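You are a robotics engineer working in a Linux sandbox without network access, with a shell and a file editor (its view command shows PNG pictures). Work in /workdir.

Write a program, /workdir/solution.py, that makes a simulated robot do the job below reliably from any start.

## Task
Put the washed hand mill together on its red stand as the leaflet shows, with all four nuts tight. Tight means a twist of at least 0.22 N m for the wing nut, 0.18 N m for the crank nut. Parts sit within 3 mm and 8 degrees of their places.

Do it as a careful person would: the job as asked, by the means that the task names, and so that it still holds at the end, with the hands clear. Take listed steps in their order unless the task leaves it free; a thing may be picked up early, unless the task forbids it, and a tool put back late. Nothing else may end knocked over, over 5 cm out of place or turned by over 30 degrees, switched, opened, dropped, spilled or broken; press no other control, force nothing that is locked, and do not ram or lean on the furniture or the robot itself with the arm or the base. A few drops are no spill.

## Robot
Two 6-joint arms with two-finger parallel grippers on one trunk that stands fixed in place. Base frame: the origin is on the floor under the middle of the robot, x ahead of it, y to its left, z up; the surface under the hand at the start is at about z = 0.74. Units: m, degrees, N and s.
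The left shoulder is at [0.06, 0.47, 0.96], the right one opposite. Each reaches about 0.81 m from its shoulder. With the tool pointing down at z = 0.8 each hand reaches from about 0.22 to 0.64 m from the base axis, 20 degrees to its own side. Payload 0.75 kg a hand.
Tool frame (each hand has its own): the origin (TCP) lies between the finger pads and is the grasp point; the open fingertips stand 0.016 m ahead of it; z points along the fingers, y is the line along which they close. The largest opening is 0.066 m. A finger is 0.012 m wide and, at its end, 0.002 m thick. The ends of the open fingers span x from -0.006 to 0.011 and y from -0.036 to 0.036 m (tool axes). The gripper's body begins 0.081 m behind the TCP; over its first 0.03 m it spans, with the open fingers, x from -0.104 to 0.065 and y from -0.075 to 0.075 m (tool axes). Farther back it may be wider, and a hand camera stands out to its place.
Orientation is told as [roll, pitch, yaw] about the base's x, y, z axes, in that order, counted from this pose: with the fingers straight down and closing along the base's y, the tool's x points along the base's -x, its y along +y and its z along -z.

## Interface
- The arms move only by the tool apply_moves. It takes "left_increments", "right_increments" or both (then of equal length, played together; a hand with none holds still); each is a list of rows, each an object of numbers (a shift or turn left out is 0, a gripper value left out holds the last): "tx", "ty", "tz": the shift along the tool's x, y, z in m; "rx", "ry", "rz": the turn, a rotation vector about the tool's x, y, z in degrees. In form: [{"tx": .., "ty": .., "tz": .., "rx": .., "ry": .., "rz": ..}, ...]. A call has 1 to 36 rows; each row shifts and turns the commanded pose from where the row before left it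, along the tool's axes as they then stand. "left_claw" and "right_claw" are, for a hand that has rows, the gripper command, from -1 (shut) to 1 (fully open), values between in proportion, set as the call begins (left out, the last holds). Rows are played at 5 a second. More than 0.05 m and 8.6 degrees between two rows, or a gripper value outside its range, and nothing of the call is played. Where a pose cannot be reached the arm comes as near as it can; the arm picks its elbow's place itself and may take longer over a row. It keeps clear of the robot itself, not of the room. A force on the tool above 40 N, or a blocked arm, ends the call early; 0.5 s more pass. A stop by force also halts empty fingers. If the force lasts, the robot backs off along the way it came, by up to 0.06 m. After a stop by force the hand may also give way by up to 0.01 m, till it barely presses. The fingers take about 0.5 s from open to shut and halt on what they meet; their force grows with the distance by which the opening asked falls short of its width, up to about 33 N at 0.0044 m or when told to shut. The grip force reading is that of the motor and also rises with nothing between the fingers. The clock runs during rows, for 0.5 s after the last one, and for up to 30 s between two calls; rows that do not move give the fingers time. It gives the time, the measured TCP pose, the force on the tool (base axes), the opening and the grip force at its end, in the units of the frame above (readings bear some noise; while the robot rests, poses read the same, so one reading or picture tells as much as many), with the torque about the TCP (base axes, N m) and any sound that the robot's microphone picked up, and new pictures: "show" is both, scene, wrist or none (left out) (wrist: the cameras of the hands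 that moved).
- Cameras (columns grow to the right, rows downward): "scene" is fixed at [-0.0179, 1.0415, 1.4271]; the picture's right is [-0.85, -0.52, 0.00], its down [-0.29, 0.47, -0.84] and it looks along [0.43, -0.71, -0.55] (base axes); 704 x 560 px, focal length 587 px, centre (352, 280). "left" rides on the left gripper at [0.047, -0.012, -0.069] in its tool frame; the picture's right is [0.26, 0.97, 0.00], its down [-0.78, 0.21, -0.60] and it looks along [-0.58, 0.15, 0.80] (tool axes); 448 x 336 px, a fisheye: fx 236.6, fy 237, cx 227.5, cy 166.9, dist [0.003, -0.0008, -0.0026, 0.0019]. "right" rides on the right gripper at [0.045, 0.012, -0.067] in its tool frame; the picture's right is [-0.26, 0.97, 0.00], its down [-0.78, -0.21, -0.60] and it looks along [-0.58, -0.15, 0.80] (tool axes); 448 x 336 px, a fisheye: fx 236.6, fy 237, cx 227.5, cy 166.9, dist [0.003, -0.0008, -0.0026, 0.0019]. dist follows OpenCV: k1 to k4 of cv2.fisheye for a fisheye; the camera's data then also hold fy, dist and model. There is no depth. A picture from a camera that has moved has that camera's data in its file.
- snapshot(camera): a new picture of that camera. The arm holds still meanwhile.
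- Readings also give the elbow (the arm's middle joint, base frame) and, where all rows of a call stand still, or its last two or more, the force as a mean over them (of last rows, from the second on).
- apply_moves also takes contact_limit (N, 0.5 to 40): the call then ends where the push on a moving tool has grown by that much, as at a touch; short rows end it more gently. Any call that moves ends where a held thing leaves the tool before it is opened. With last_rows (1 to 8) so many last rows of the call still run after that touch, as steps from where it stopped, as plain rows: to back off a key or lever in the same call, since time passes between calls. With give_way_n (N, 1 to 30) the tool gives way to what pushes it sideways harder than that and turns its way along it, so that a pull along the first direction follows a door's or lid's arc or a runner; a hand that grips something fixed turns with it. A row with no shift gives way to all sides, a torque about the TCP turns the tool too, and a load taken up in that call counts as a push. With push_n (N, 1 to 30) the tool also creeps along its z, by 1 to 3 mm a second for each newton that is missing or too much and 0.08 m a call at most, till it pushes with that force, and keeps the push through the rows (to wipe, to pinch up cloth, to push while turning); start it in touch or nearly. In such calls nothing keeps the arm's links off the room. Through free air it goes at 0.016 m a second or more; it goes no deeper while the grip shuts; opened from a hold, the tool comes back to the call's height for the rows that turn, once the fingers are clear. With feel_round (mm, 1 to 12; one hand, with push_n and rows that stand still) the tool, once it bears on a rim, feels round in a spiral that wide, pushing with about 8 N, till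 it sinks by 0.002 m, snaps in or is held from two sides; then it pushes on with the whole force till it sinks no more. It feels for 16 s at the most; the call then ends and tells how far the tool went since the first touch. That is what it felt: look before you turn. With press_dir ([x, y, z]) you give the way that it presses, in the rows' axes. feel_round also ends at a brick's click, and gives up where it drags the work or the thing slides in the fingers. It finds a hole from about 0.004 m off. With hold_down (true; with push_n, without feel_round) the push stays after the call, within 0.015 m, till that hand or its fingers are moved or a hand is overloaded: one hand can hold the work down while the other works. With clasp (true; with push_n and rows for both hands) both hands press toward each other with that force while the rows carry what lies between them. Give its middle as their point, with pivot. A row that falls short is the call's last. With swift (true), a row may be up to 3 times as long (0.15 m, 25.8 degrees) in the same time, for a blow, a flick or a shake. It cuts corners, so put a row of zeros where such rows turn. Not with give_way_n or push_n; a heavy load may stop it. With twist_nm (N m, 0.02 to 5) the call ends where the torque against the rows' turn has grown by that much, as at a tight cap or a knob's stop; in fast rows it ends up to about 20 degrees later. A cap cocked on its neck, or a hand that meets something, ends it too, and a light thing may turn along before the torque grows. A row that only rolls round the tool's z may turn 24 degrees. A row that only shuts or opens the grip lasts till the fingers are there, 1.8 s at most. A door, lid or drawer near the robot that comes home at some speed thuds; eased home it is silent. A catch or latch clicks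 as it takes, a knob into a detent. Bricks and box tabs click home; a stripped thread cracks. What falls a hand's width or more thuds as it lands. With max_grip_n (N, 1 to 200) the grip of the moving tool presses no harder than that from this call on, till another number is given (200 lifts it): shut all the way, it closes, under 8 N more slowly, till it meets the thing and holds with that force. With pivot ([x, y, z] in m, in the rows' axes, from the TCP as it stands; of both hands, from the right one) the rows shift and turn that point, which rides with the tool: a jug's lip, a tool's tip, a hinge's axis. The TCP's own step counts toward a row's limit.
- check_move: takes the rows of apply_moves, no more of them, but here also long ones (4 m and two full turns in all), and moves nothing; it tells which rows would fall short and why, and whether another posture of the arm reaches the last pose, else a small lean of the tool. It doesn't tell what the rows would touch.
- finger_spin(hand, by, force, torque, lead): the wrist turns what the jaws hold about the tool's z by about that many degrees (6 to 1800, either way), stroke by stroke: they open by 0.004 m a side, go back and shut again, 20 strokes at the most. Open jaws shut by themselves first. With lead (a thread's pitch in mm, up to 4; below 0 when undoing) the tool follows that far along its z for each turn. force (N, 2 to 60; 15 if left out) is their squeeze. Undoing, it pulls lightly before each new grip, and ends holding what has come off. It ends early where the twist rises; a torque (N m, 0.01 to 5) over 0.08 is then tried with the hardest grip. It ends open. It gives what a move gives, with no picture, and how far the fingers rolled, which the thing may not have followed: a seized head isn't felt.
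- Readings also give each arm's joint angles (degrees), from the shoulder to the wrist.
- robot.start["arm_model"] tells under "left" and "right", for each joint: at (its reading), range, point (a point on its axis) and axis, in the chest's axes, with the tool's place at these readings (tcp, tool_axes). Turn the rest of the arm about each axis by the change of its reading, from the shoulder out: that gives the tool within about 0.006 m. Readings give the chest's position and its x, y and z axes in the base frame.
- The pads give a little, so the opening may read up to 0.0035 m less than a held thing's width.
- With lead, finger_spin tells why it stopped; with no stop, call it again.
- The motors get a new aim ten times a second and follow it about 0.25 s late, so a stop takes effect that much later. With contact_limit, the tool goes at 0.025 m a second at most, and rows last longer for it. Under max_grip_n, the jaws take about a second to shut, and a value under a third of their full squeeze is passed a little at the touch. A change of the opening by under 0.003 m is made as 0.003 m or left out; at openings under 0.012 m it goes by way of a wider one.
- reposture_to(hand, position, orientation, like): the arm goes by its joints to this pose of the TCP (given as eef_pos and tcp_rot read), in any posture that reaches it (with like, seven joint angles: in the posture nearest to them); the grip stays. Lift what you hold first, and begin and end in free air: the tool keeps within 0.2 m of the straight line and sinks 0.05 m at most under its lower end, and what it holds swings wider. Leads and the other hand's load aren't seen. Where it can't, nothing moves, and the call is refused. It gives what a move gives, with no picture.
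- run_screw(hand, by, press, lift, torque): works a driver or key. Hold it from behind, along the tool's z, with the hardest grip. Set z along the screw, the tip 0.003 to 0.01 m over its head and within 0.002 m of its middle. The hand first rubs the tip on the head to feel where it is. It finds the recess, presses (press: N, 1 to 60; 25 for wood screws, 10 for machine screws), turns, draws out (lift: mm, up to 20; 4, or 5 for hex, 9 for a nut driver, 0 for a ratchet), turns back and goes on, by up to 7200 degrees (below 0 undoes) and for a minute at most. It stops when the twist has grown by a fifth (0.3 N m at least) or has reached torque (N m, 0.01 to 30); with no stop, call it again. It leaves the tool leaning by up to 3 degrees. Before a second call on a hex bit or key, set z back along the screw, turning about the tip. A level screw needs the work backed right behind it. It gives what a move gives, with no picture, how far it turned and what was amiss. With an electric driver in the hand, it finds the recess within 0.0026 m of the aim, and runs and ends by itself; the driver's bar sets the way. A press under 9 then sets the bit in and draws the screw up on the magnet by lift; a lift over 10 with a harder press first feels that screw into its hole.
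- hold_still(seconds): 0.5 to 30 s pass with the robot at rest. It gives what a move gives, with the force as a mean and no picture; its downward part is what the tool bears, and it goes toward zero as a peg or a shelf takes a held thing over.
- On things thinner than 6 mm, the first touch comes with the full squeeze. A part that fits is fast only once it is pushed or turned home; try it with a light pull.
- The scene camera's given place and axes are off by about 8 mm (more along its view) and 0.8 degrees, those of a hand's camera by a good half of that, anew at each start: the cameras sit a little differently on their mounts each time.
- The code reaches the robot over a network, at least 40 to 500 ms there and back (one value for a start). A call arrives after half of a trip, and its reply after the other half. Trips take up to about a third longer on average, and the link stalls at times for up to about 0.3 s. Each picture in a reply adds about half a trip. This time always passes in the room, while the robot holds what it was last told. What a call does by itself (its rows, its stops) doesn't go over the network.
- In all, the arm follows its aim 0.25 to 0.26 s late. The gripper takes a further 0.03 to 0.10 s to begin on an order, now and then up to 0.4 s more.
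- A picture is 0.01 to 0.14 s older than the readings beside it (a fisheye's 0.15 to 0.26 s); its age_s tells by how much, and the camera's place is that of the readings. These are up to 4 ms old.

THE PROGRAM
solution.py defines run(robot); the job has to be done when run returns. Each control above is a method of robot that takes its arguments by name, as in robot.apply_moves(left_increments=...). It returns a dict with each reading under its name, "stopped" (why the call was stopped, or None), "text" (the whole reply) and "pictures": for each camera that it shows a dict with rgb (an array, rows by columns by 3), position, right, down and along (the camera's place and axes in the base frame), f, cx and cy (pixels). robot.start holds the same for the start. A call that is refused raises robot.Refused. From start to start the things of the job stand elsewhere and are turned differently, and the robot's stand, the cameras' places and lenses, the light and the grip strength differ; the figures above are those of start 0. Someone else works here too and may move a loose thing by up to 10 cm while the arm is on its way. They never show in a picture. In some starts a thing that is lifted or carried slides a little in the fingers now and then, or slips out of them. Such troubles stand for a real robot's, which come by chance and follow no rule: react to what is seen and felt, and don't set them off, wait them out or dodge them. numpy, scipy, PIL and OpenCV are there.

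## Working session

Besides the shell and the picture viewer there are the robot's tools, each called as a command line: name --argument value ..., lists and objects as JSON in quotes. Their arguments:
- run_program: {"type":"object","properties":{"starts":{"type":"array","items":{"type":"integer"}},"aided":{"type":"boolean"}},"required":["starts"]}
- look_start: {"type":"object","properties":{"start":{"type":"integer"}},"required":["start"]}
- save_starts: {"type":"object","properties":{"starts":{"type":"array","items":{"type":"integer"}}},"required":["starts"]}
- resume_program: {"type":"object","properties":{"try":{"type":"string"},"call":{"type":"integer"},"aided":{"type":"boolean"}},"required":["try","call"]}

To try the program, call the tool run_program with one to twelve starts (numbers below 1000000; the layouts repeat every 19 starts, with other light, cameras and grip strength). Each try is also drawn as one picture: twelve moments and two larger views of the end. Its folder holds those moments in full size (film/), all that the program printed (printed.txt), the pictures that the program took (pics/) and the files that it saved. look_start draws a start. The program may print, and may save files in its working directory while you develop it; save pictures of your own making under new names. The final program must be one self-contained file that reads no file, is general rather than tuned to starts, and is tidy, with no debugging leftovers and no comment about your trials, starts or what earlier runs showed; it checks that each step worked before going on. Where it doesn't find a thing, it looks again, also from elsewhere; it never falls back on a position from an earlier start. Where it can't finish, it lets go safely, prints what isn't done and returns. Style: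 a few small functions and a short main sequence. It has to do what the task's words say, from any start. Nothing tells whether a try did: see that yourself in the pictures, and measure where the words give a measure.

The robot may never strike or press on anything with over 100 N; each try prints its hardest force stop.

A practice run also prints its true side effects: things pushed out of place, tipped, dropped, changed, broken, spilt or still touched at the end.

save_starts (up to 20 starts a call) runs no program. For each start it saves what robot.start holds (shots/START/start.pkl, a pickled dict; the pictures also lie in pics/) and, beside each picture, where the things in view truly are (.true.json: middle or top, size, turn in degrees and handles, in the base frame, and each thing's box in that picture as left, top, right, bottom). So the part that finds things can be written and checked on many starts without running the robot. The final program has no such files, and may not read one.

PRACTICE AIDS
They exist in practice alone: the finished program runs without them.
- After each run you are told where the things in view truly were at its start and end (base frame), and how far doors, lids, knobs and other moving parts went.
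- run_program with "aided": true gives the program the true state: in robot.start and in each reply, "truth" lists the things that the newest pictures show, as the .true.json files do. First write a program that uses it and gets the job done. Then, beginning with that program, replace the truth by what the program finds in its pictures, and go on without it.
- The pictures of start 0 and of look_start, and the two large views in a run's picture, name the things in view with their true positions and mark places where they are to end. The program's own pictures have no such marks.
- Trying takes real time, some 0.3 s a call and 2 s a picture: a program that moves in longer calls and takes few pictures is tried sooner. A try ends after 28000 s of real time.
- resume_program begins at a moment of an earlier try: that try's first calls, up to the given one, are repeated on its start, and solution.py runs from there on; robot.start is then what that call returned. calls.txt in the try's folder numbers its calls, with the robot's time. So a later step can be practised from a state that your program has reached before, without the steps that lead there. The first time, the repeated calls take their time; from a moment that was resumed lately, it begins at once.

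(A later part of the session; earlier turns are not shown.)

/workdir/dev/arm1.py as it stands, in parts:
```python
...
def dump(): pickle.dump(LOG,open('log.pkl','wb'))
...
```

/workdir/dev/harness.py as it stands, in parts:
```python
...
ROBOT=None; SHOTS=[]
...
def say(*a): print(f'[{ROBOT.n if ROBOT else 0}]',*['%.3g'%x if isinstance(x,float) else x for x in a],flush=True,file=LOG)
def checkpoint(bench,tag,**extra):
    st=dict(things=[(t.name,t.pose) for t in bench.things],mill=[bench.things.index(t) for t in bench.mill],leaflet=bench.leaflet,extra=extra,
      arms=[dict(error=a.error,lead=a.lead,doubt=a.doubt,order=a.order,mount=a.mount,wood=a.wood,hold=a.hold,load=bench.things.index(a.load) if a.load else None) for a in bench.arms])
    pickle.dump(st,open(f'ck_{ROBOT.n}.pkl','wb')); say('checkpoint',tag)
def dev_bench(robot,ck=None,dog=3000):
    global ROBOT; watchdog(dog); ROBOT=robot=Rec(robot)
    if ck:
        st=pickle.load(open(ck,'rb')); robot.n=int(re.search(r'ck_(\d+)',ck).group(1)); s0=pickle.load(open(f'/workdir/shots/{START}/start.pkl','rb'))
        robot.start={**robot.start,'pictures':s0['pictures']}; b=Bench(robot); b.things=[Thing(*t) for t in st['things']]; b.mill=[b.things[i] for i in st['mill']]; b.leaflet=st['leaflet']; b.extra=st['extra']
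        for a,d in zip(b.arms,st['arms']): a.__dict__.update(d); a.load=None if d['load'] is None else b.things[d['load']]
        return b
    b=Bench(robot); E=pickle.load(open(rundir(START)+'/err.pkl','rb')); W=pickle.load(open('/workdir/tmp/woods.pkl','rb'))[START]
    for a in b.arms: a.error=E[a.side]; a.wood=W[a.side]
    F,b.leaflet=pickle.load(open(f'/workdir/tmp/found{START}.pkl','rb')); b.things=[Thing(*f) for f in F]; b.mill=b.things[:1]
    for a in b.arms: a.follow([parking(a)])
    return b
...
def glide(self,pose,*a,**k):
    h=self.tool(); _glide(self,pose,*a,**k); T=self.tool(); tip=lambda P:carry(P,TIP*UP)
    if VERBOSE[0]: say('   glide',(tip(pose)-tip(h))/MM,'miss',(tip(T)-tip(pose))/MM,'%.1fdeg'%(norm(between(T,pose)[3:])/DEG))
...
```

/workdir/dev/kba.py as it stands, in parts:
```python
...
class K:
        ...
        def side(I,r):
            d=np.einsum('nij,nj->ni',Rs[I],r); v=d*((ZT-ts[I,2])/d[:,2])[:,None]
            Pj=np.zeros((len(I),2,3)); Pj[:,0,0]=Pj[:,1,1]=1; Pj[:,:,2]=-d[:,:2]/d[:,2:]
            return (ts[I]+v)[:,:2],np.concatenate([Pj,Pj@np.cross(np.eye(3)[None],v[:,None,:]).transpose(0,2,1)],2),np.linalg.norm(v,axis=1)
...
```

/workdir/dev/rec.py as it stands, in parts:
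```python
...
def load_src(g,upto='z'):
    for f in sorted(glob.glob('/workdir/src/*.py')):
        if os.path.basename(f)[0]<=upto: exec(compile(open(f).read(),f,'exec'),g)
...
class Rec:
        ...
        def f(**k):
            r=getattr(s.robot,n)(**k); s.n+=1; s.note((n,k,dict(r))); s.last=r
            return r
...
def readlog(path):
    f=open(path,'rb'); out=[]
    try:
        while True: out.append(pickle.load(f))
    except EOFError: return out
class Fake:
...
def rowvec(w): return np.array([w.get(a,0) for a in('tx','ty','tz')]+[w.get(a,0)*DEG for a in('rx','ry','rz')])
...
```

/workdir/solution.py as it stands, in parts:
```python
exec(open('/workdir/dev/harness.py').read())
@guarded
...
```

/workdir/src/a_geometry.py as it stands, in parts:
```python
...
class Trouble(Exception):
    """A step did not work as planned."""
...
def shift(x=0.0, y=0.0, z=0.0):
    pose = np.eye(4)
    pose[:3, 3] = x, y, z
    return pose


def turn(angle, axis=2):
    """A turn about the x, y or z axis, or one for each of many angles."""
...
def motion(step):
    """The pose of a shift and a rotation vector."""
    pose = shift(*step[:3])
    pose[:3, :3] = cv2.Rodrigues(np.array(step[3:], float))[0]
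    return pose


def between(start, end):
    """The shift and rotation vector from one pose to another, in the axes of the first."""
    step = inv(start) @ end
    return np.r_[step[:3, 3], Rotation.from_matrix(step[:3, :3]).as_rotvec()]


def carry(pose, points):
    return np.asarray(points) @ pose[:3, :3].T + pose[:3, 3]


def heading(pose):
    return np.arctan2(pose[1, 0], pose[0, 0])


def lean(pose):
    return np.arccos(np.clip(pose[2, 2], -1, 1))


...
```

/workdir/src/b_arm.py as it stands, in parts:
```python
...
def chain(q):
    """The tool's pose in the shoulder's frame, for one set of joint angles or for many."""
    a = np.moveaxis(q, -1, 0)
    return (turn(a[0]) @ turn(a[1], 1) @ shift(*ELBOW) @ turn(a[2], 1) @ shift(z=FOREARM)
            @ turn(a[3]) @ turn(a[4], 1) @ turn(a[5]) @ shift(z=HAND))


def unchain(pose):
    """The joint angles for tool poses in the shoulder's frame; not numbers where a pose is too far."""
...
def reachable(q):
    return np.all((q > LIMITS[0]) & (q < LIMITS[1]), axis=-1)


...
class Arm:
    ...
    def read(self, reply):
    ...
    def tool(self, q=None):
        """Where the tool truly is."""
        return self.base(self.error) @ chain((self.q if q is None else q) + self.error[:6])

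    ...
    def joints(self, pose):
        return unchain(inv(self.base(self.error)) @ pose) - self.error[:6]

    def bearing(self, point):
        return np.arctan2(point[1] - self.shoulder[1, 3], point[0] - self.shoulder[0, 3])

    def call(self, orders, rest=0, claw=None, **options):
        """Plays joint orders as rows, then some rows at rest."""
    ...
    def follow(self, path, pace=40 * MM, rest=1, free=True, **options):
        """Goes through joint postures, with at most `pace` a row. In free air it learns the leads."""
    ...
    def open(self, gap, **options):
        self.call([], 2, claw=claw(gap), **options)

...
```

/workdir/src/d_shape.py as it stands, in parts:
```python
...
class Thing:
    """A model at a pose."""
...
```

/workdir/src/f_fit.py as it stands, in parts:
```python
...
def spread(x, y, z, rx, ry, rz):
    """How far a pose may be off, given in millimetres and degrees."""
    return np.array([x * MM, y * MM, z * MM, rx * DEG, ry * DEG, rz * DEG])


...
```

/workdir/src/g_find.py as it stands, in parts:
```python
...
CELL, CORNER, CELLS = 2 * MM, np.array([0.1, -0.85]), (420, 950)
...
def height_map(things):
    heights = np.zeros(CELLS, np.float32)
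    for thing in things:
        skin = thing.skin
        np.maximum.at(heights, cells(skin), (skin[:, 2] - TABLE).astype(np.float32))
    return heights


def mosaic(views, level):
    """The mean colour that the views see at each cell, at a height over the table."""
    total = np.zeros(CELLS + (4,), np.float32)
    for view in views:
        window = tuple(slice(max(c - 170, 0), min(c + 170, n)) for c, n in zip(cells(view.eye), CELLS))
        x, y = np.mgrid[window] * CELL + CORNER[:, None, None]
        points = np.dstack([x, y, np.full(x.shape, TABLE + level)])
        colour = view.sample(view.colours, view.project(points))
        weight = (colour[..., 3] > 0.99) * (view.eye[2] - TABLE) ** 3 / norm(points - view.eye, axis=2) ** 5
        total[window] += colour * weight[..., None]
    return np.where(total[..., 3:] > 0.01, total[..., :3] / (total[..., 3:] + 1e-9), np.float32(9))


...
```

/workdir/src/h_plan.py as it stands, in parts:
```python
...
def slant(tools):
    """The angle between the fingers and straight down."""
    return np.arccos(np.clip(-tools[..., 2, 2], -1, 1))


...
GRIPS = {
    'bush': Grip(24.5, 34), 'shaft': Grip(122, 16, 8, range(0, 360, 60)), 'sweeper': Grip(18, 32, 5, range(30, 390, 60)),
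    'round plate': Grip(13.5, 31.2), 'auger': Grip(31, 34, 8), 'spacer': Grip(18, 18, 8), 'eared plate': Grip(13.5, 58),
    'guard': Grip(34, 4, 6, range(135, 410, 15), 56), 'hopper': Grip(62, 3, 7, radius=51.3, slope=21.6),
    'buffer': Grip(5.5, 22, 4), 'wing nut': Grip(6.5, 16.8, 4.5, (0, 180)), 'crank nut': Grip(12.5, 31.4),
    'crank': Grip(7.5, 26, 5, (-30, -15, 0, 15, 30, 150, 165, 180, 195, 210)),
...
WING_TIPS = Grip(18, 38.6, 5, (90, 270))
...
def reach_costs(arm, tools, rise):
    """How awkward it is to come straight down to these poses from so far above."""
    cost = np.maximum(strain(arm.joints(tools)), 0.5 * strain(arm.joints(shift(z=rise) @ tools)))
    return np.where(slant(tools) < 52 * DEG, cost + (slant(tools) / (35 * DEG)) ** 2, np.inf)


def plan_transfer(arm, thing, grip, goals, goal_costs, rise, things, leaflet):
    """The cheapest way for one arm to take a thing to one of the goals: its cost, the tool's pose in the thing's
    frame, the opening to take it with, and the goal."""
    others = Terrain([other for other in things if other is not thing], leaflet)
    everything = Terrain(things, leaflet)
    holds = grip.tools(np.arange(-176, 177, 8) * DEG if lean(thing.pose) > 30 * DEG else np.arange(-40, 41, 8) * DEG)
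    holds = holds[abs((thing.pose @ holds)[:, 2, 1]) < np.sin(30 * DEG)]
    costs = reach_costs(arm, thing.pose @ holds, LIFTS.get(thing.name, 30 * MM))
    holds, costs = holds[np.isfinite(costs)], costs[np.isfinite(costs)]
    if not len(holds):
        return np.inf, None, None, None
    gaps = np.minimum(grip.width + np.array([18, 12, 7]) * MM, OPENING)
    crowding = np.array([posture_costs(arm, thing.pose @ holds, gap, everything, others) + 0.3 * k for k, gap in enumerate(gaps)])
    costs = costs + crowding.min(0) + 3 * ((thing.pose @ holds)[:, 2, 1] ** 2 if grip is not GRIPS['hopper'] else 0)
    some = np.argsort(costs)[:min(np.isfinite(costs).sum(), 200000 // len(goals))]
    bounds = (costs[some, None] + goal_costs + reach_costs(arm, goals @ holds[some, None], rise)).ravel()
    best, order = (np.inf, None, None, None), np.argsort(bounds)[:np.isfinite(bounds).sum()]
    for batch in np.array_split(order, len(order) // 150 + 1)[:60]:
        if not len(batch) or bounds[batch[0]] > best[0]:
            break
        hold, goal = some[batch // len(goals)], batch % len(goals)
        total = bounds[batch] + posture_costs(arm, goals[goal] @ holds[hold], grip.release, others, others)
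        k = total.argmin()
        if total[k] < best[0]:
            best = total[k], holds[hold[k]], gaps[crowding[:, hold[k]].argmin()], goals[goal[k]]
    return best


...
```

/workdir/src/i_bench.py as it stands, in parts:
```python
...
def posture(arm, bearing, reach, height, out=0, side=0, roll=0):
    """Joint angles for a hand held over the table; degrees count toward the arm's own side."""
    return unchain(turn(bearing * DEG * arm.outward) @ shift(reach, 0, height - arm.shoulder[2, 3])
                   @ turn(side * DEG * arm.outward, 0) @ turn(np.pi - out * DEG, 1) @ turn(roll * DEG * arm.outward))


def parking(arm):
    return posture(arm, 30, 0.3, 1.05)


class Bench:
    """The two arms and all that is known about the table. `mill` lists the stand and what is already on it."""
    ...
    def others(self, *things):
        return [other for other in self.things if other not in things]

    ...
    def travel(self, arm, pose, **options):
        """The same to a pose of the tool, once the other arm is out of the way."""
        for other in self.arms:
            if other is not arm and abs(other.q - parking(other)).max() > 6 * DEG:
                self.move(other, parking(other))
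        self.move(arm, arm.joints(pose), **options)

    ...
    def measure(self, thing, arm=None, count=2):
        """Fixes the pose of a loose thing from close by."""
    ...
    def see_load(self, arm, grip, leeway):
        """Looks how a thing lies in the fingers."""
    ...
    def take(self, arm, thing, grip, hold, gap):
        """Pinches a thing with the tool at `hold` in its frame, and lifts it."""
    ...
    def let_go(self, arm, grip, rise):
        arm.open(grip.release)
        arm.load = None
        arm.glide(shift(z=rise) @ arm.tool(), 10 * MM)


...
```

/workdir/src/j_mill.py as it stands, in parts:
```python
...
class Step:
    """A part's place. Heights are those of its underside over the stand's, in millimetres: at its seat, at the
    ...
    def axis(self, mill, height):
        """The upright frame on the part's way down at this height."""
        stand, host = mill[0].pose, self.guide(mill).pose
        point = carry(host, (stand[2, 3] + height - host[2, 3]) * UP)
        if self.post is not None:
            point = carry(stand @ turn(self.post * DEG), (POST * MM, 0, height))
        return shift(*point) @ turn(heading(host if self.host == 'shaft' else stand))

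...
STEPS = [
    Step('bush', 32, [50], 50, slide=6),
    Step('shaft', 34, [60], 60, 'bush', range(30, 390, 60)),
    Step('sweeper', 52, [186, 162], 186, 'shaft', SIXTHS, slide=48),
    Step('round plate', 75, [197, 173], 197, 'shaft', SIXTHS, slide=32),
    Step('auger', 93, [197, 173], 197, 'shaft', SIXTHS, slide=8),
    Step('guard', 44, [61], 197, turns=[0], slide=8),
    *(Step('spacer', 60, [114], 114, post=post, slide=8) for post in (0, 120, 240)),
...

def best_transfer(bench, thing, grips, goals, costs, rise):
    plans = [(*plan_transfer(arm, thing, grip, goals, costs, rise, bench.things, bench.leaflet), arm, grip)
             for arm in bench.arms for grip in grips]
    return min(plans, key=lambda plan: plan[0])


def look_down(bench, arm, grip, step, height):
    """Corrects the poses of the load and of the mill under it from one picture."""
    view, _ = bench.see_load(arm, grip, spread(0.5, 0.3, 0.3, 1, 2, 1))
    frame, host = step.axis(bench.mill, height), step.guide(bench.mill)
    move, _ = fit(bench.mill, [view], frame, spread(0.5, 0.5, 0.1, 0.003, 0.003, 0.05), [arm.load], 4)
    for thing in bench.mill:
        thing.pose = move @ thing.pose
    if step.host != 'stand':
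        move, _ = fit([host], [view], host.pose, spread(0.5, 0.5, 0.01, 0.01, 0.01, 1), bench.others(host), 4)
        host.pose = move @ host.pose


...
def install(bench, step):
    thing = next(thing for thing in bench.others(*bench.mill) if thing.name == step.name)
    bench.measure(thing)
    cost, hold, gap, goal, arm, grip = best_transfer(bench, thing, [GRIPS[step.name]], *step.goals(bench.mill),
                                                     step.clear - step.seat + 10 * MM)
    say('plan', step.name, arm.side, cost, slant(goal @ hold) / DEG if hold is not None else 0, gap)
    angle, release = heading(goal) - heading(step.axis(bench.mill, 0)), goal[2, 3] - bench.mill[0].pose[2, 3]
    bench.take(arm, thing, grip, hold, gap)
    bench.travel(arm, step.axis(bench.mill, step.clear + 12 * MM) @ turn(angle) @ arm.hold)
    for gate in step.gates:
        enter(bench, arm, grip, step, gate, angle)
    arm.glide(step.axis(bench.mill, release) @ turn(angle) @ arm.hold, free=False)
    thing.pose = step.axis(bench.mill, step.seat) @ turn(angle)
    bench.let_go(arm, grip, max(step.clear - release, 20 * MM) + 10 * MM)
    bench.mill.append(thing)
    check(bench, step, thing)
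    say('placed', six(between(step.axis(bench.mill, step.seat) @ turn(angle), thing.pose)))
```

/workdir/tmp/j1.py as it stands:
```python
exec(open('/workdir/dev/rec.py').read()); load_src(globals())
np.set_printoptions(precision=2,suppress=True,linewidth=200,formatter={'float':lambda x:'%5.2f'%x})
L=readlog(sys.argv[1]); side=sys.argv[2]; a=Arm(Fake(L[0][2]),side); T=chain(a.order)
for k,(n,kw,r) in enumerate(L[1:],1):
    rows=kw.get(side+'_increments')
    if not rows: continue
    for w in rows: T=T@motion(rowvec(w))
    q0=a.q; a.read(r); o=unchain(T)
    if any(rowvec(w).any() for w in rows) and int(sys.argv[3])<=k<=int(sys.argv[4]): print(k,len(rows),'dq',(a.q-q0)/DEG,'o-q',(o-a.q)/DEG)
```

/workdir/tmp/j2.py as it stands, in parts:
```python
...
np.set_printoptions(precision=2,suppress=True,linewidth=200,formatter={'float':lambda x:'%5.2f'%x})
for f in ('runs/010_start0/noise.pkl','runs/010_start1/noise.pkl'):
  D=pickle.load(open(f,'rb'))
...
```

```bash
cd /workdir; python3 - <<'E'
p='src/h_plan.py'; s=open(p).read()
s=s.replace('''def plan_transfer(''','''def ease(arm, points):
    """How awkward it is for an arm to pinch something at these points."""
    tools = np.array([turn(arm.bearing(points.T)) @ turn(np.pi - tilt, 1) for tilt in np.arange(0, 41, 10) * DEG])
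    tools[..., :3, 3] = points
    return reach_costs(arm, tools, 30 * MM).min(0)


def plan_transfer(''')
open(p,'w').write(s)
p='src/g_find.py'; s=open(p).read()
s=s.replace('''def mosaic(''','''def hull(mask):
    points = cv2.convexHull(np.argwhere(mask)[:, ::-1].astype(np.int32))
    return cv2.fillConvexPoly(np.zeros(CELLS, np.uint8), points, 1) > 0


def clearance(free):
    """Each cell's distance from the nearest one that is not free."""
    return cv2.distanceTransform(free.astype(np.uint8), cv2.DIST_L2, 5) * CELL


def mosaic(''')
open(p,'w').write(s)
p='src/j_mill.py'; s=open(p).read()
s=s.replace("Step('guard', 44, [61], 197, turns=[0], slide=8)","Step('guard', 44, [], 197, turns=[0], slide=20)")
a=s.index("def best_transfer("); b=s.index("def look_down(")
s=s[:a]+'''def best_transfer(bench, thing, grip, goals, costs, rise):
    plans = [(*plan_transfer(arm, thing, grip, goals, costs, rise, bench.things, bench.leaflet), arm) for arm in bench.arms]
    return min(plans, key=lambda plan: plan[0])


def direct_plan(bench, step, thing):
    return best_transfer(bench, thing, GRIPS[step.name], *step.goals(bench.mill), step.clear - step.seat + 10 * MM)


def stopovers(bench, step, thing, count=40):
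    """Poses on free parts of the table from which a part is easy to take to its place, and their costs."""
    room = clearance(np.maximum(height_map(bench.things), bench.leaflet) == 0) - thing.shape.radius
    free = np.argwhere(((room > 8 * MM) & (clearance(bench.ground) > 25 * MM))[::10, ::10]) * 10
    points = np.c_[CORNER + free * CELL, np.full(len(free), TABLE + 20 * MM)]
    ends = np.array([thing.centre, step.axis(bench.mill, step.seat + 30 * MM)[:3, 3]])
    there, onward = np.min([ease(arm, points) + ease(arm, ends)[:, None] for arm in bench.arms], 0)
    costs = onward + 2 * np.clip(1 - room[tuple(free.T)] / (60 * MM), 0, 1) ** 2
    tilts = np.arange(-24, 25, 12) * DEG if lean(thing.pose) > 30 * DEG else [0.0]
    stances = [turn(tilt, 0) @ shift(*-thing.shape.centre * (1, 1, 0)) for tilt in tilts]
    stances = [shift(z=TABLE - carry(stance, thing.shape.skin)[:, 2].min()) @ stance for stance in stances]
    pairs = [(shift(*points[k, :2]) @ turn(yaw) @ stance, costs[k] + (lean(stance) / (20 * DEG)) ** 2)
             for k in np.argsort(there + costs)[:count] for yaw in np.arange(0, 360, 30) * DEG for stance in stances]
    return map(np.array, zip(*pairs))


def upright(pose):
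    return shift(*pose[:2, 3], TABLE) @ turn(heading(pose))


def ferry_plan(bench, step, thing, grip):
    """The best transfer to a stopover, with the cost of the way on from there counted in."""
    goals, costs = stopovers(bench, step, thing)
    best, pose = (np.inf,), thing.pose
    for _ in range(4):
        cost, hold, gap, goal, arm = best_transfer(bench, thing, grip, goals, costs, 30 * MM)
        if cost >= best[0]:
            break
        thing.pose = upright(goal)
        onward = min(direct_plan(bench, step, thing)[0], 20)
        thing.pose = pose
        best = min(best, (cost + onward, hold, gap, goal, arm), key=lambda plan: plan[0])
        if onward < 2:
            break
        costs = costs + 2 * np.exp(-norm(goals[:, :3, 3] - goal[:3, 3], axis=1) / 0.05) * (1 + goals[:, :3, 0] @ goal[:3, 0])
    return best


def ferry(bench, step, thing):
    """Stands a part up, or brings it nearer, on a free spot of the table."""
    grip = WING_TIPS if thing.name == 'wing nut' and lean(thing.pose) > 30 * DEG else GRIPS[thing.name]
    cost, *plan = ferry_plan(bench, step, thing, grip)
    if not np.isfinite(cost):
        raise Trouble(f'the {thing.name} cannot be taken as it lies')
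    hold, gap, goal, arm = plan
    say('ferry', thing.name, arm.side, cost, slant(thing.pose @ hold) / DEG, slant(goal @ hold) / DEG, lean(goal) / DEG, goal[:2, 3], gap)
    bench.take(arm, thing, grip, hold, gap)
    bench.travel(arm, shift(z=25 * MM) @ goal @ arm.hold)
    bench.see_load(arm, grip, spread(0.5, 0.3, 0.3, 1, 4, 1))
    arm.glide(shift(z=4 * MM) @ goal @ arm.hold)
    arm.glide(shift(z=-1.5 * MM) @ goal @ arm.hold, free=False)
    thing.pose = upright(arm.tool() @ inv(arm.hold))
    bench.let_go(arm, grip, 40 * MM)


'''+s[b:]
s=s.replace('''    bench.measure(thing)
    cost, hold, gap, goal, arm, grip = best_transfer(bench, thing, [GRIPS[step.name]], *step.goals(bench.mill),
                                                     step.clear - step.seat + 10 * MM)
''','''    bench.measure(thing)
    grip = GRIPS[step.name]
    for _ in range(3):
        cost, hold, gap, goal, arm = direct_plan(bench, step, thing)
        if cost < 3.5:
            break
        ferry(bench, step, thing)
        bench.measure(thing)
''')
open(p,'w').write(s)
p='dev/harness.py'; s=open(p).read()
s=s.replace("b.mill=b.things[:1]","b.mill=b.things[:1]; b.ground=hull(height_map(b.things))")
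s=s.replace("leaflet=bench.leaflet,","leaflet=bench.leaflet,ground=bench.ground,").replace("b.leaflet=st['leaflet'];","b.leaflet=st['leaflet']; b.ground=st['ground'];")
open(p,'w').write(s)
E
cat > tmp/p2.py <<'E'
exec(open('/workdir/dev/rec.py').read()); load_src(globals())
np.set_printoptions(precision=2,suppress=True,linewidth=220)
for n in map(int,sys.argv[1:]):
    b=Bench(Fake(pickle.load(open(f'shots/{n}/start.pkl','rb'))))
    F,b.leaflet=pickle.load(open(f'tmp/found{n}.pkl','rb')); b.things=[Thing(*f) for f in F]; b.mill=b.things[:1]; b.ground=hull(height_map(b.things)); print('start',n,end=': '); t0=time.time()
    for step in STEPS:
        th=next((t for t in b.others(*b.mill) if t.name==step.name),None)
        if th is None: continue
        print(step.name[:3],end=' ')
        for k in range(3):
            c,hold,gap,goal,arm=direct_plan(b,step,th)
            if c<3.5 or k==2: break
            grip=WING_TIPS if th.name=='wing nut' and lean(th.pose)>30*DEG else GRIPS[th.name]
            p=ferry_plan(b,step,th,grip)
            if not np.isfinite(p[0]): break
            print('f%s%.0f(%d)'%(p[4].side[0],p[0],round(lean(p[3])/DEG)),end=' '); th.pose=upright(p[3])
        S=step.axis(b.mill,step.seat)
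        if np.isfinite(c): print('%s%.0f t%d d%d'%(arm.side[0].upper(),c,slant(goal@hold)/DEG,round((goal[2,3]-S[2,3])/MM)),end='|')
        else: print('--',end='|'); goal=S
        th.pose=goal.copy(); th.pose[2,3]=S[2,3]; b.mill.append(th)
    print('%.0fs'%(time.time()-t0),flush=True)
E
export OMP_NUM_THREADS=1; (python3 tmp/p2.py 0 3 7 > tmp/o1 2>&1 &  python3 tmp/p2.py 4 9 17 > tmp/o2 2>&1; wait); cat tmp/o1 tmp/o2
```

```text
start 0: bus L1 t8 d4|sha L1 t24 d0|swe fr4(0) L3 t24 d16|rou L1 t24 d0|aug L0 t0 d0|gua L2 t15 d16|spa fr1(0) L1 t8 d0|spa L1 t24 d0|spa L0 t0 d0|ear L1 t24 d0|buf L0 t0 d4|buf fr1(0) L0 t0 d0|buf L2 t32 d4|win fr3(12) L0 t0 d0|win fl4(24) L0 t0 d0|win fl4(24) L0 t0 d0|hop L1 t21 d0|cra fr4(0) L0 t0 d0|cra fr0(0) L0 t0 d0|15s
start 3: bus fr3(12) L0 t0 d4|sha L0 t0 d0|swe L3 t24 d16|rou L1 t24 d0|aug L0 t0 d0|gua L2 t15 d16|spa L0 t8 d0|spa L0 t0 d0|spa L0 t8 d0|ear L1 t24 d0|buf L0 t0 d4|buf L1 t15 d2|buf fr3(0) L0 t0 d4|win fl4(12) L0 t0 d0|win fl4(12) L0 t0 d0|win --|hop L1 t21 d0|cra fr2(0) L0 t0 d0|cra L0 t0 d0|12s
start 7: bus L3 t32 d4|sha L0 t0 d0|swe L3 t24 d16|rou L1 t24 d0|gua L2 t15 d16|spa L0 t0 d0|spa L0 t0 d0|spa L0 t8 d0|ear L1 t24 d0|buf L1 t15 d4|buf L0 t0 d4|win fl4(12) L0 t0 d0|win fl3(12) L0 t0 d0|win --|hop L1 t21 d0|cra fl5(0) L0 t0 d0|cra fr0(0) L0 t0 d0|9s
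start 4: bus fr3(12) L0 t0 d4|sha L2 t32 d0|swe L3 t24 d16|rou L1 t24 d0|aug fr0(0) L0 t0 d0|gua L2 t15 d16|spa L0 t0 d0|spa L1 t24 d0|spa R1 t24 d0|ear L1 t24 d0|buf fr0(0) L0 t0 d4|buf fr4(0) L0 t0 d4|buf R1 t24 d4|win fl4(12) L0 t0 d0|win --|win fl4(12) L0 t0 d0|hop L1 t21 d0|cra fr1(0) L1 t15 d0|cra --|13s
start 9: bus R0 t0 d4|sha R0 t8 d0|swe fr7(0) R3 t24 d16|rou R1 t24 d0|aug R0 t15 d0|gua L2 t24 d16|spa R2 t24 d4|spa R1 t15 d0|spa R0 t8 d0|ear L1 t24 d0|buf R1 t15 d4|buf R1 t15 d2|buf R1 t15 d2|win fl5(12) R1 t15 d0|win --|win --|hop L1 t21 d0|cra R0 t8 d0|cra R0 t8 d0|9s
start 17: bus L1 t8 d4|sha L2 t32 d0|swe L3 t32 d12|rou L1 t24 d0|aug --|gua L2 t15 d16|spa L0 t0 d0|spa L0 t0 d0|spa L0 t8 d0|ear L1 t24 d0|buf fr1(0) L0 t0 d4|buf L0 t8 d2|buf L1 t24 d4|win fl5(24) L1 t0 d0|win --|win --|hop L1 t21 d0|cra fr2(0) L0 t0 d0|cra L0 t0 d0|10s
```

run_program --starts '[0,3]'

```text
start 0: the program ran to its end; ended at 169 s after 88 calls; force stops 0; side effects: none; picture: runs/013_start0/film.png
truly, at the start (base frame, m): flanged bush middle [0.313, -0.075, 0.754], turned -81.0 degrees; mill shaft middle [0.59, 0.077, 0.825], turned -90.0 degrees; meal sweeper middle [0.415, -0.16, 0.751], turned 9.0 degrees; round grinding plate middle [0.388, 0.375, 0.749], turned 65.0 degrees; feed auger middle [0.398, 0.078, 0.76], turned -66.0 degrees; guard ring middle [0.409, 0.538, 0.76], turned 42.0 degrees; three-eared grinding plate middle [0.588, 0.525, 0.749], turned 0.0 degrees; brass spacer middle [0.509, 0.406, 0.753], turned -47.0 degrees; rubber buffer middle [0.574, -0.127, 0.744], turned -158.0 degrees; brass spacer middle [0.393, -0.083, 0.753], turned -90.0 degrees; rubber buffer middle [0.53, -0.007, 0.744], turned -175.0 degrees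; brass spacer middle [0.38, -0.243, 0.753], turned -43.0 degrees; rubber buffer middle [0.374, 0.008, 0.744], turned 26.0 degrees; mill hopper middle [0.645, 0.721, 0.775], turned -168.0 degrees; mill crank middle [0.681, -0.118, 0.77], turned -20.0 degrees; wing nut middle [0.525, 0.084, 0.749], turned -155.0 degrees
truly, at the end (base frame, m): flanged bush middle [0.5, 0.26, 0.786], turned -50.0 degrees; mill shaft middle [0.5, 0.259, 0.855], turned -89.0 degrees; meal sweeper middle [0.481, -0.229, 0.751], turned 12.0 degrees; round grinding plate middle [0.388, 0.375, 0.749], turned 65.0 degrees; feed auger middle [0.398, 0.078, 0.76], turned -66.0 degrees; guard ring middle [0.409, 0.538, 0.76], turned 42.0 degrees; three-eared grinding plate middle [0.588, 0.525, 0.749], turned 0.0 degrees; brass spacer middle [0.509, 0.406, 0.753], turned -47.0 degrees; rubber buffer middle [0.574, -0.127, 0.744], turned -158.0 degrees; brass spacer middle [0.393, -0.083, 0.753], turned -90.0 degrees; rubber buffer middle [0.53, -0.007, 0.744], turned -175.0 degrees; brass spacer middle [0.38, -0.243, 0.753], turned -43.0 degrees; rubber buffer middle [0.374, 0.008, 0.744], turned 26.0 degrees; mill hopper middle [0.645, 0.721, 0.775], turned -168.0 degrees; mill crank middle [0.681, -0.118, 0.77], turned -20.0 degrees; wing nut middle [0.525, 0.084, 0.749], turned -155.0 degrees
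FAILED <run_path>.Lost: the sweeper is not where it was

start 3: the program ran to its end; ended at 57 s after 19 calls; force stops 0; side effects: pm bush is still touched; picture: runs/013_start3/film.png
truly, at the start (base frame, m): flanged bush middle [0.286, -0.011, 0.754], turned 163.0 degrees; mill shaft middle [0.54, 0.177, 0.825], turned -90.0 degrees; meal sweeper middle [0.597, 0.252, 0.751], turned -175.0 degrees; round grinding plate middle [0.348, 0.624, 0.749], turned 66.0 degrees; feed auger middle [0.6, 0.376, 0.76], turned 155.0 degrees; guard ring middle [0.386, 0.816, 0.76], turned 146.0 degrees; three-eared grinding plate middle [0.539, 0.627, 0.749], turned -16.0 degrees; brass spacer middle [0.288, 0.164, 0.753], turned 20.0 degrees; rubber buffer middle [0.49, 0.028, 0.744], turned -73.0 degrees; brass spacer middle [0.354, -0.029, 0.753], turned 120.0 degrees; rubber buffer middle [0.306, 0.03, 0.744], turned -72.0 degrees; brass spacer middle [0.471, 0.21, 0.753], turned -161.0 degrees; rubber buffer middle [0.609, -0.071, 0.744], turned -106.0 degrees; mill hopper middle [0.549, 0.823, 0.775], turned -178.0 degrees; mill crank middle [0.511, -0.1, 0.77], turned -163.0 degrees; wing nut middle [0.291, 0.429, 0.749], turned 115.0 degrees
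truly, at the end (base frame, m): flanged bush middle [0.304, 0.091, 0.818], turned -59.0 degrees; mill shaft middle [0.54, 0.177, 0.825], turned -90.0 degrees; meal sweeper middle [0.597, 0.252, 0.751], turned -175.0 degrees; round grinding plate middle [0.348, 0.624, 0.749], turned 66.0 degrees; feed auger middle [0.6, 0.376, 0.76], turned 155.0 degrees; guard ring middle [0.386, 0.816, 0.76], turned 146.0 degrees; three-eared grinding plate middle [0.539, 0.627, 0.749], turned -16.0 degrees; brass spacer middle [0.288, 0.164, 0.753], turned 20.0 degrees; rubber buffer middle [0.49, 0.028, 0.744], turned -73.0 degrees; brass spacer middle [0.354, -0.029, 0.753], turned 120.0 degrees; rubber buffer middle [0.306, 0.03, 0.744], turned -72.0 degrees; brass spacer middle [0.471, 0.21, 0.753], turned -161.0 degrees; rubber buffer middle [0.609, -0.071, 0.744], turned -106.0 degrees; mill hopper middle [0.549, 0.823, 0.775], turned -178.0 degrees; mill crank middle [0.511, -0.1, 0.77], turned -163.0 degrees; wing nut middle [0.291, 0.429, 0.749], turned 115.0 degrees
FAILED <run_path>.Trouble: the right arm was stopped (out of reach)
```

```bash
cd /workdir; grep -v "^ \|^Trace\|^$" runs/013_start0/say.txt | cut -c1-110; echo; tail -32 runs/013_start3/say.txt | grep -v "^ \|^$" | cut -c1-120; tail -3 runs/013_start3/calls.txt | cut -c1-300
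```

```text
[5]    fit adjust stand 3 sup 0.63 [-0.21 0.22 0.74 -0.02 0.01 0.06]
[8]    fit adjust bush 2 sup 0.76 [0.00 -0.01 0.01 0.00 -0.00 2.60]
[8] plan bush left 0.511 8 0.052
[11]    fit take bush 1 sup 0.73 [0.38 0.10 -0.03 -0.01 -0.00 -0.08]
[12]    glide [-7.12 2.64 -3.20] miss [0.27 3.13 -5.40] 0.7deg
[14]    settle 2 calls miss [-0.93 1.08 -1.21]
[15]    glide [0.93 -1.08 -9.72] miss [0.51 2.28 -1.64] 0.2deg
[16]    settle 1 calls miss [-0.20 -0.57 0.55]
[18]    fit see_load bush 1 sup 0.66 [-0.26 0.68 0.13 0.09 -0.29 0.15]
[19]    glide [0.00 0.00 30.00] miss [-0.40 0.73 -2.98] 0.3deg
[20]    fit see_load bush 1 sup 0.66 [-0.06 0.01 0.20 -0.18 -0.56 -0.13]
[22]    glide [5.90 1.61 -5.58] miss [1.83 1.77 1.73] 0.2deg
[23]    fit see_load bush 1 sup 0.66 [-0.06 0.05 0.03 0.80 0.77 -0.05]
[23]    fit look_down stand 1 sup 0.61 [0.34 0.17 -0.10 0.00 -0.00 -0.01]
[24]    glide [-1.50 -1.58 -3.27] miss [1.96 -0.06 2.26] 0.4deg
[32]    settle 8 calls miss [0.12 -0.37 2.54]
[33]    dip rest 3.6 moved [-0.54 0.24 -4.91] [1.3, -0.1, 1.8]
[34]    glide [0.39 0.37 6.39] miss [-1.05 -0.70 0.50] 0.1deg
[35]    fit see_load bush 1 sup 0.66 [-0.08 0.06 -0.02 -0.51 0.07 -0.00]
[35]    fit look_down stand 1 sup 0.57 [0.19 0.19 0.04 -0.00 -0.00 0.01]
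[36]    settle 1 calls miss [0.97 -0.52 2.67]
[37]    dip rest 3.5 moved [-1.09 0.54 -5.13] [1.4, -0.3, 3.0]
[38]    glide [0.36 0.18 6.46] miss [-0.88 -1.08 -0.27] 0.3deg
[39]    fit see_load bush 1 sup 0.64 [0.02 0.00 -0.03 -0.31 -0.09 -0.06]
[39]    fit look_down stand 1 sup 0.56 [0.00 -0.13 0.00 0.00 -0.00 -0.01]
[47]    settle 8 calls miss [1.70 -0.91 3.61]
[48]    dip rest 0.5 moved [-1.59 1.30 -9.15] [0.7, -0.4, -0.4]
[49]    glide [-0.21 0.05 -8.41] miss [0.99 0.27 0.31] 0.3deg
[51]    glide [0.00 0.00 30.00] miss [1.74 -0.01 1.68] 0.3deg
[53]    fit adjust bush 2 sup 0.74 [0.38 -0.39 0.20 0.09 0.06 -0.10]
[53] placed [0.13 -0.49 0.20 0.11 0.01 -0.10]
[53] checkpoint bush
[55]    fit adjust shaft 2 sup 0.52 [-0.38 0.54 0.77 -0.05 0.04 -3.48]
[55]    fit adjust shaft 2 sup 0.52 [-0.00 -0.01 -0.01 -0.02 0.02 0.08]
[55] plan shaft left 1.04 24 0.034
[57]    fit take shaft 1 sup 0.53 [0.58 -0.19 -0.01 -0.03 0.02 1.30]
[58]    glide [-2.89 0.61 -4.96] miss [-3.20 0.79 -2.41] 0.5deg
[59]    settle 1 calls miss [-1.57 -0.38 -2.25]
[60]    glide [1.57 0.38 -47.17] miss [-1.11 0.09 3.78] 0.5deg
[62]    settle 2 calls miss [-0.07 0.25 -0.49]
[64]    fit see_load shaft 1 sup 0.53 [0.65 0.54 -0.17 -0.67 -0.40 -1.16]
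[65]    glide [0.00 0.00 45.00] miss [-1.33 -0.18 -3.81] 0.6deg
[66]    fit see_load shaft 1 sup 0.57 [0.14 -0.08 -0.20 -0.32 -2.85 0.32]
[68]    glide [5.99 -3.04 -3.16] miss [-1.10 0.97 0.34] 0.3deg
[69]    fit see_load shaft 1 sup 0.52 [0.09 0.05 -0.02 0.34 0.10 0.38]
[69]    fit look_down bush 1 sup 0.67 [-0.09 -0.05 -0.10 0.00 0.00 -0.06]
[69]    fit look_down bush 1 sup 0.60 [0.63 0.16 0.00 -0.00 0.00 -0.04]
[77]    settle 8 calls miss [0.66 -0.29 3.00]
[78]    dip rest 0.9 moved [-2.85 0.70 -8.08] [-0.4, -0.1, -2.1]
[79]    glide [1.18 1.73 -20.80] miss [0.79 -1.49 0.58] 0.1deg
[81]    glide [0.00 0.00 36.00] miss [0.23 -1.90 3.07] 0.4deg
[83]    fit adjust shaft 2 sup 0.55 [-0.44 -0.86 0.40 -0.12 0.11 -0.89]
[83] placed [1.01 -0.59 0.40 -0.11 -0.12 -0.89]
[83] checkpoint shaft
[86]    fit adjust sweeper 2 sup 0.71 [0.13 0.43 0.08 -0.00 -0.06 0.15]
[86]    fit adjust sweeper 2 sup 0.70 [0.00 -0.00 -0.00 -0.00 -0.00 -0.00]
[86] ferry sweeper right 3.9 0.156 0 0 [0.32 -0.07] 0.05
[88]    fit take sweeper 1 sup 0.09 [0.45 0.96 0.00 -0.00 -0.00 0.62]
[88] Traceback (most recent call last):
<run_path>.Lost: the sweeper is not where it was

[10]    fit take bush 1 sup 0.70 [-0.05 0.80 0.01 -0.00 0.00 0.12]
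[11]    glide [0.92 2.72 -4.33] miss [0.50 0.66 2.27] 0.3deg
[11]    settle 0 calls miss [0.50 0.66 2.27]
[12]    glide [-0.50 -0.66 -25.38] miss [-0.04 -0.20 1.37] 0.3deg
[14]    settle 2 calls miss [0.67 -0.48 0.41]
[16]    fit see_load bush 1 sup 0.52 [0.15 0.36 -0.39 -0.06 0.21 -0.09]
[17]    glide [0.00 0.00 30.00] miss [-0.20 -1.60 -2.44] 0.4deg
[18]    fit see_load bush 1 sup 0.60 [0.19 0.12 -0.29 -0.11 0.50 -0.10]
[19] Traceback (most recent call last):
<run_path>.Trouble: the right arm was stopped (out of reach)
17 51.4 s apply_moves
18 52.1 s apply_moves
19 57.2 s apply_moves
```

View /workdir/runs/013_start0/shots1.png

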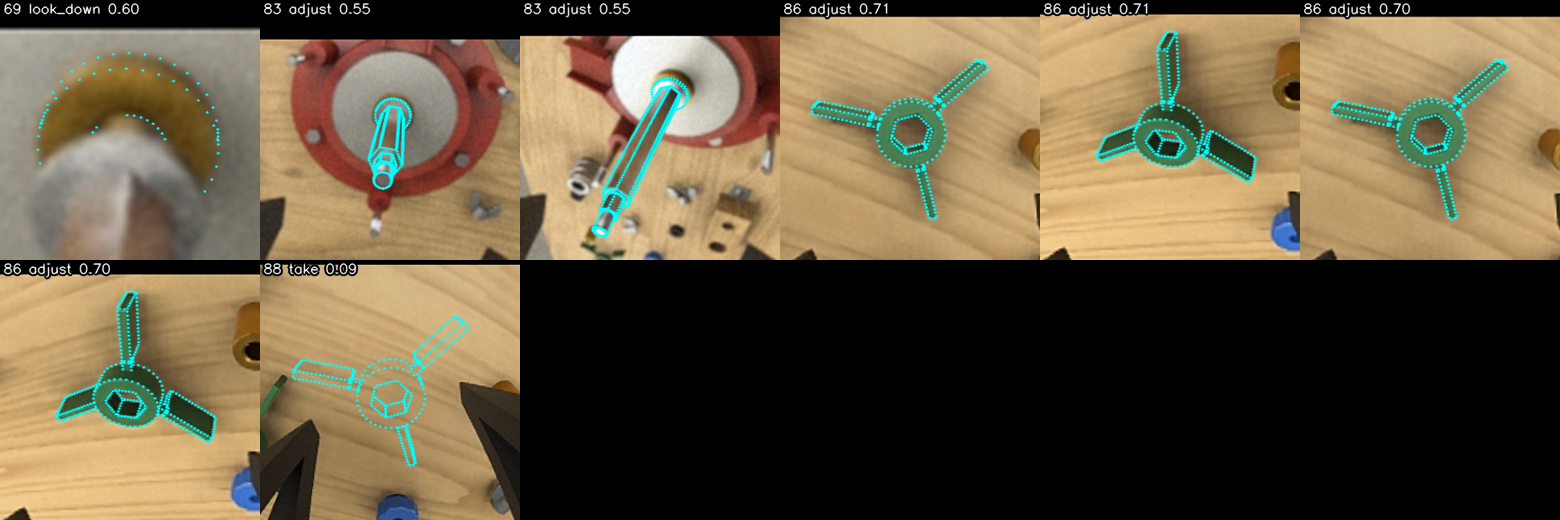

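```bash
cd /workdir; python3 tmp/j1.py runs/013_start0/log.pkl left 22 48; python3 - <<'E'
exec(open('/workdir/dev/rec.py').read()); load_src(globals())
np.set_printoptions(precision=1,suppress=True,linewidth=200)
L=readlog('runs/013_start3/log.pkl'); print(L[-1][2]['text'][:700]); a=Arm(Fake(L[0][2]),'right'); T=chain(a.order)
for k,(n,kw,r) in enumerate(L[1:],1):
    for w in kw.get('right_increments',[]):
        T=T@motion(rowvec(w))
        if k==len(L)-1: print(unchain(T)/DEG,(a.shoulder@T)[:3,3]*1000)
E
grep ferry runs/013_start3/say.txt | head -1
```

```text
22 3 dq [ 0.59  1.41 -1.69  0.47  0.52  0.29] o-q [-0.10 -0.88  0.44  0.60 -0.08 -0.44]
24 4 dq [-0.48 -0.40  1.08  0.93 -1.93 -0.99] o-q [-0.32 -2.68  0.96  0.76 -0.14 -0.60]
25 2 dq [-0.08  0.31  0.12 -0.15  0.00 -0.04] o-q [-0.06 -0.87  0.51  0.18 -0.03 -0.29]
26 2 dq [-0.12  0.01  0.01  0.16 -0.67 -0.26] o-q [-0.02 -1.80  0.61  0.27  0.32 -0.05]
27 2 dq [-0.07  0.01  0.00  0.66  0.98 -0.34] o-q [-0.05 -1.81  0.62  0.24 -0.19  0.07]
28 2 dq [-0.01 -0.02 -0.01 -0.10 -0.09  0.03] o-q [-0.10 -1.78  0.63  0.03 -0.58 -0.25]
29 2 dq [-0.05  0.01 -0.01  0.01 -1.01 -0.09] o-q [-0.06 -1.80  0.63  0.26  0.29 -0.14]
30 2 dq [-0.06 -0.00 -0.00 -0.01  0.80 -0.02] o-q [-0.04 -1.80  0.62  0.28  0.00 -0.20]
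31 2 dq [-0.10 -0.00 -0.00  0.51 -0.01 -0.42] o-q [ 0.01 -1.80  0.62  0.17 -0.34  0.20]
32 2 dq [-0.01  0.00  0.00 -0.04  0.00  0.01] o-q [-0.06 -1.80  0.62  0.21 -0.39 -0.16]
33 3 dq [-0.02  0.59  0.00  0.03 -0.30 -0.07] o-q [-0.06 -0.40  0.62  0.14  0.18 -0.08]
34 6 dq [ 0.24 -0.96  0.23 -0.91  0.40  0.87] o-q [ 0.15 -2.58  0.70  0.06  0.08  0.28]
36 2 dq [ 0.00 -0.02  0.60  0.32 -1.40  0.09] o-q [-0.02 -0.59 -0.05  0.38  0.57 -0.16]
37 3 dq [-0.01  0.63 -0.02  0.04 -0.12  0.03] o-q [-0.01 -0.25  0.48  0.17  0.29 -0.12]
38 6 dq [ 0.23 -0.43 -0.66 -1.02  1.51  0.90] o-q [ 0.26 -2.61  0.18  0.05  0.30  0.07]
40 2 dq [-0.01 -0.01 -0.01  0.07 -0.50 -0.03] o-q [ 0.05 -1.64  0.45  0.62  0.08 -0.11]
41 2 dq [ 0.00  0.00  0.00  0.00  0.00  0.00] o-q [ 0.05 -1.65  0.44  0.75  0.18 -0.13]
42 2 dq [ 0.00  0.01 -0.01  0.33 -0.12  0.04] o-q [ 0.05 -1.66  0.45  0.52  0.30 -0.17]
43 2 dq [-0.06  0.01 -0.20  0.36  0.49 -0.30] o-q [ 0.11 -1.66  0.65  0.00  0.07  0.16]
44 2 dq [-0.11  0.32  0.01  0.00 -0.27 -0.00] o-q [ 0.17 -0.84  0.46 -0.11  0.37 -0.09]
45 2 dq [ 0.01 -0.01 -0.31  0.01  0.47  0.00] o-q [ 0.07 -1.69  0.78  0.24  0.04 -0.09]
46 2 dq [ 0.00  0.00  0.00  0.00  0.00  0.00] o-q [ 0.07 -1.70  0.52  0.25  0.38 -0.09]
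47 2 dq [ 0.00  0.00  0.00  0.00  0.00  0.00] o-q [ 0.07 -1.70  0.52  0.25  0.43 -0.09]
48 3 dq [ 0.08  1.10 -0.01 -0.08 -0.30  0.17] o-q [-0.01 -0.69  0.53  0.33  0.45 -0.26]
time: 57.2
left_eef_pos: [0.3171, 0.6181, 1.0509]
left_tcp_rot: [-0.1, -0.6, 30.6]
left_force: [2.9, 1.2, -0.2]
left_moment: [0.01, -0.1, 0.06]
left_finger_gap: 0.066
left_grip_force: 0.1
left_joint angles: [-30.0, -12.2, 0.0, 105.0, 0.0, 86.6, 0.6]
left_elbow: [0.0561, 0.468, 1.266]
right_eef_pos: [0.297, 0.0876, 0.8345]
right_tcp_rot: [-0.3, 43.7, -151.2]
right_force: [-1.8, -2.5, 2.4]
right_moment: [-0.2, 0.26, -0.02]
right_finger_gap: 0.0332
right_grip_force: 32.2
right_joint angles: [76.6, 43.3, 0.0, 78.5, -54.2, 38.8, -94.3]
right_elbow: [0.1182, -0.2279, 1.1369]
right hand out of reach, approached as far as the arm can: row 22 (row 22: the arm would meet the robot's body; short by 0.0
[ 62.   28.3  97.    6.6  35.9 -13.2] [285.1 -18.7 834. ]
[ 62.   26.1  96.4   6.1  38.8 -12.5] [284.7 -20.  853.6]
[ 62.7  26.9  95.5   3.   38.8 -16.9] [286.4 -16.6 850.8]
[ 63.5  27.8  94.5  -0.2  38.8 -21.3] [288.1 -13.  848.1]
[ 64.3  28.7  93.5  -3.3  38.8 -25.6] [289.9  -9.  845.8]
[ 65.1  29.6  92.6  -6.4  38.8 -30. ] [291.6  -4.9 843.6]
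[ 65.9  30.5  91.6  -9.5  38.8 -34.4] [293.3  -0.4 841.8]
[ 66.6  31.4  90.6 -12.7  38.9 -38.7] [294.9   4.4 840.2]
[ 67.4  32.3  89.6 -15.8  38.9 -43.1] [296.4   9.4 838.9]
[ 68.2  33.1  88.7 -18.9  38.9 -47.5] [297.8  14.8 837.8]
[ 69.   34.   87.7 -22.1  38.9 -51.8] [299.   20.4 837. ]
[ 69.8  34.9  86.7 -25.2  38.9 -56.2] [300.   26.3 836.4]
[ 70.5  35.8  85.7 -28.3  38.9 -60.6] [300.8  32.5 836.1]
[ 71.3  36.7  84.8 -31.4  39.  -64.9] [301.3  38.9 836. ]
[ 72.1  37.6  83.8 -34.6  39.  -69.3] [301.5  45.7 836.1]
[ 72.9  38.5  82.8 -37.7  39.  -73.7] [301.5  52.7 836.5]
[ 73.6  39.3  81.9 -40.8  39.  -78. ] [301.1  59.9 837. ]
[ 74.4  40.2  80.9 -43.9  39.  -82.4] [300.3  67.3 837.8]
[ 75.2  41.1  79.9 -47.1  39.  -86.8] [299.1  75.  838.8]
[ 76.   42.   78.9 -50.2  39.  -91.1] [297.6  82.8 840. ]
[ 76.8  42.9  78.  -53.3  39.1 -95.5] [295.6  90.8 841.3]
[ 76.8  45.1  78.3 -55.8  37.6 -92.3] [295.4  90.2 819.6]
[ 76.7  47.4  78.7 -58.3  36.1 -89.1] [294.5  88.7 797.7]
[ 76.7  47.4  78.7 -58.3  36.1 -89.1] [294.5  88.7 797.7]
[ 76.7  47.4  78.7 -58.3  36.1 -89.1] [294.5  88.7 797.7]
[8] ferry bush right 2.99 18.2 44 12 [0.30 0.09] 0.052
```

```bash
cd /workdir; cp solution.py tmp/sol_steps.py; cat > solution.py <<'E'
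exec(open('/workdir/dev/harness.py').read())
@guarded
def run(robot):
    b=dev_bench(robot,dog=900); rng=np.random.default_rng(0); out={}; r,a=b.arms
    C=[]
    for arm in b.arms:
        arm.follow([posture(arm,-45,0.42,0.98,0,0,0)])
        for k in range(2000):
            T=shift(rng.uniform(0.25,0.36),rng.uniform(-0.25,0.3)*arm.outward,rng.uniform(0.78,0.95))@turn(rng.uniform(-60,60)*DEG)@turn(np.pi-rng.uniform(15,50)*DEG,1)@turn(rng.uniform(-170,170)*DEG)
            q=arm.joints(T)
            if not reachable(q) or abs(q[3])>90*DEG: continue
            P=chain(np.linspace(arm.order,q,7)); rows=[dict(zip(('tx','ty','tz','rx','ry','rz'),(between(x,y)/np.repeat([1,DEG],3)).tolist())) for x,y in zip(P,P[1:])]
            t=ROBOT.check_move(**{arm.side+'_increments':rows})['text']; C.append((arm.side,q,t))
            if len(C)%90==0: break
        arm.follow([parking(arm)])
    pickle.dump(C,open('checks.pkl','wb'))
    for name,n,rest in (('1',1,1),('4',4,1),('1+4',1,4)):
        q=posture(a,-25,0.48,1.0,0,0,0); a.follow([q]); o=a.order.copy(); R=[]
        for i in range(70 if rest==1 else 30):
            q0=a.q; a.call(list(np.linspace(a.order,a.q+a.lead[:,0]*0+(o-q)*0+rng.uniform(-1,1,6)*SLACK*3-SAG*[1,2,0,1,1,1]-0.3*(a.q-q),n+1)[1:]),rest); R.append((a.order.copy(),q0,a.q.copy()))
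        out[name]=np.array(R)
    pickle.dump(out,open('noise.pkl','wb'))
E
```

```text
(no output)
```

run_program --starts '[0]'

```text
start 0: the program ran to its end; ended at 261 s after 359 calls; force stops 0; side effects: none; picture: runs/014_start0/film.png
truly, at the start (base frame, m): flanged bush middle [0.313, -0.075, 0.754], turned -81.0 degrees; mill shaft middle [0.59, 0.077, 0.825], turned -90.0 degrees; meal sweeper middle [0.415, -0.16, 0.751], turned 9.0 degrees; round grinding plate middle [0.388, 0.375, 0.749], turned 65.0 degrees; feed auger middle [0.398, 0.078, 0.76], turned -66.0 degrees; guard ring middle [0.409, 0.538, 0.76], turned 42.0 degrees; three-eared grinding plate middle [0.588, 0.525, 0.749], turned 0.0 degrees; brass spacer middle [0.509, 0.406, 0.753], turned -47.0 degrees; rubber buffer middle [0.574, -0.127, 0.744], turned -158.0 degrees; brass spacer middle [0.393, -0.083, 0.753], turned -90.0 degrees; rubber buffer middle [0.53, -0.007, 0.744], turned -175.0 degrees; brass spacer middle [0.38, -0.243, 0.753], turned -43.0 degrees; rubber buffer middle [0.374, 0.008, 0.744], turned 26.0 degrees; mill hopper middle [0.645, 0.721, 0.775], turned -168.0 degrees; mill crank middle [0.681, -0.118, 0.77], turned -20.0 degrees; wing nut middle [0.525, 0.084, 0.749], turned -155.0 degrees
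truly, at the end (base frame, m): flanged bush middle [0.313, -0.075, 0.754], turned -81.0 degrees; mill shaft middle [0.59, 0.077, 0.825], turned -90.0 degrees; meal sweeper middle [0.415, -0.16, 0.751], turned 9.0 degrees; round grinding plate middle [0.388, 0.375, 0.749], turned 65.0 degrees; feed auger middle [0.398, 0.078, 0.76], turned -66.0 degrees; guard ring middle [0.409, 0.538, 0.76], turned 42.0 degrees; three-eared grinding plate middle [0.588, 0.525, 0.749], turned 0.0 degrees; brass spacer middle [0.509, 0.406, 0.753], turned -47.0 degrees; rubber buffer middle [0.574, -0.127, 0.744], turned -158.0 degrees; brass spacer middle [0.393, -0.083, 0.753], turned -90.0 degrees; rubber buffer middle [0.53, -0.007, 0.744], turned -175.0 degrees; brass spacer middle [0.38, -0.243, 0.753], turned -43.0 degrees; rubber buffer middle [0.374, 0.008, 0.744], turned 26.0 degrees; mill hopper middle [0.645, 0.721, 0.775], turned -168.0 degrees; mill crank middle [0.681, -0.118, 0.77], turned -20.0 degrees; wing nut middle [0.525, 0.084, 0.749], turned -155.0 degrees
```

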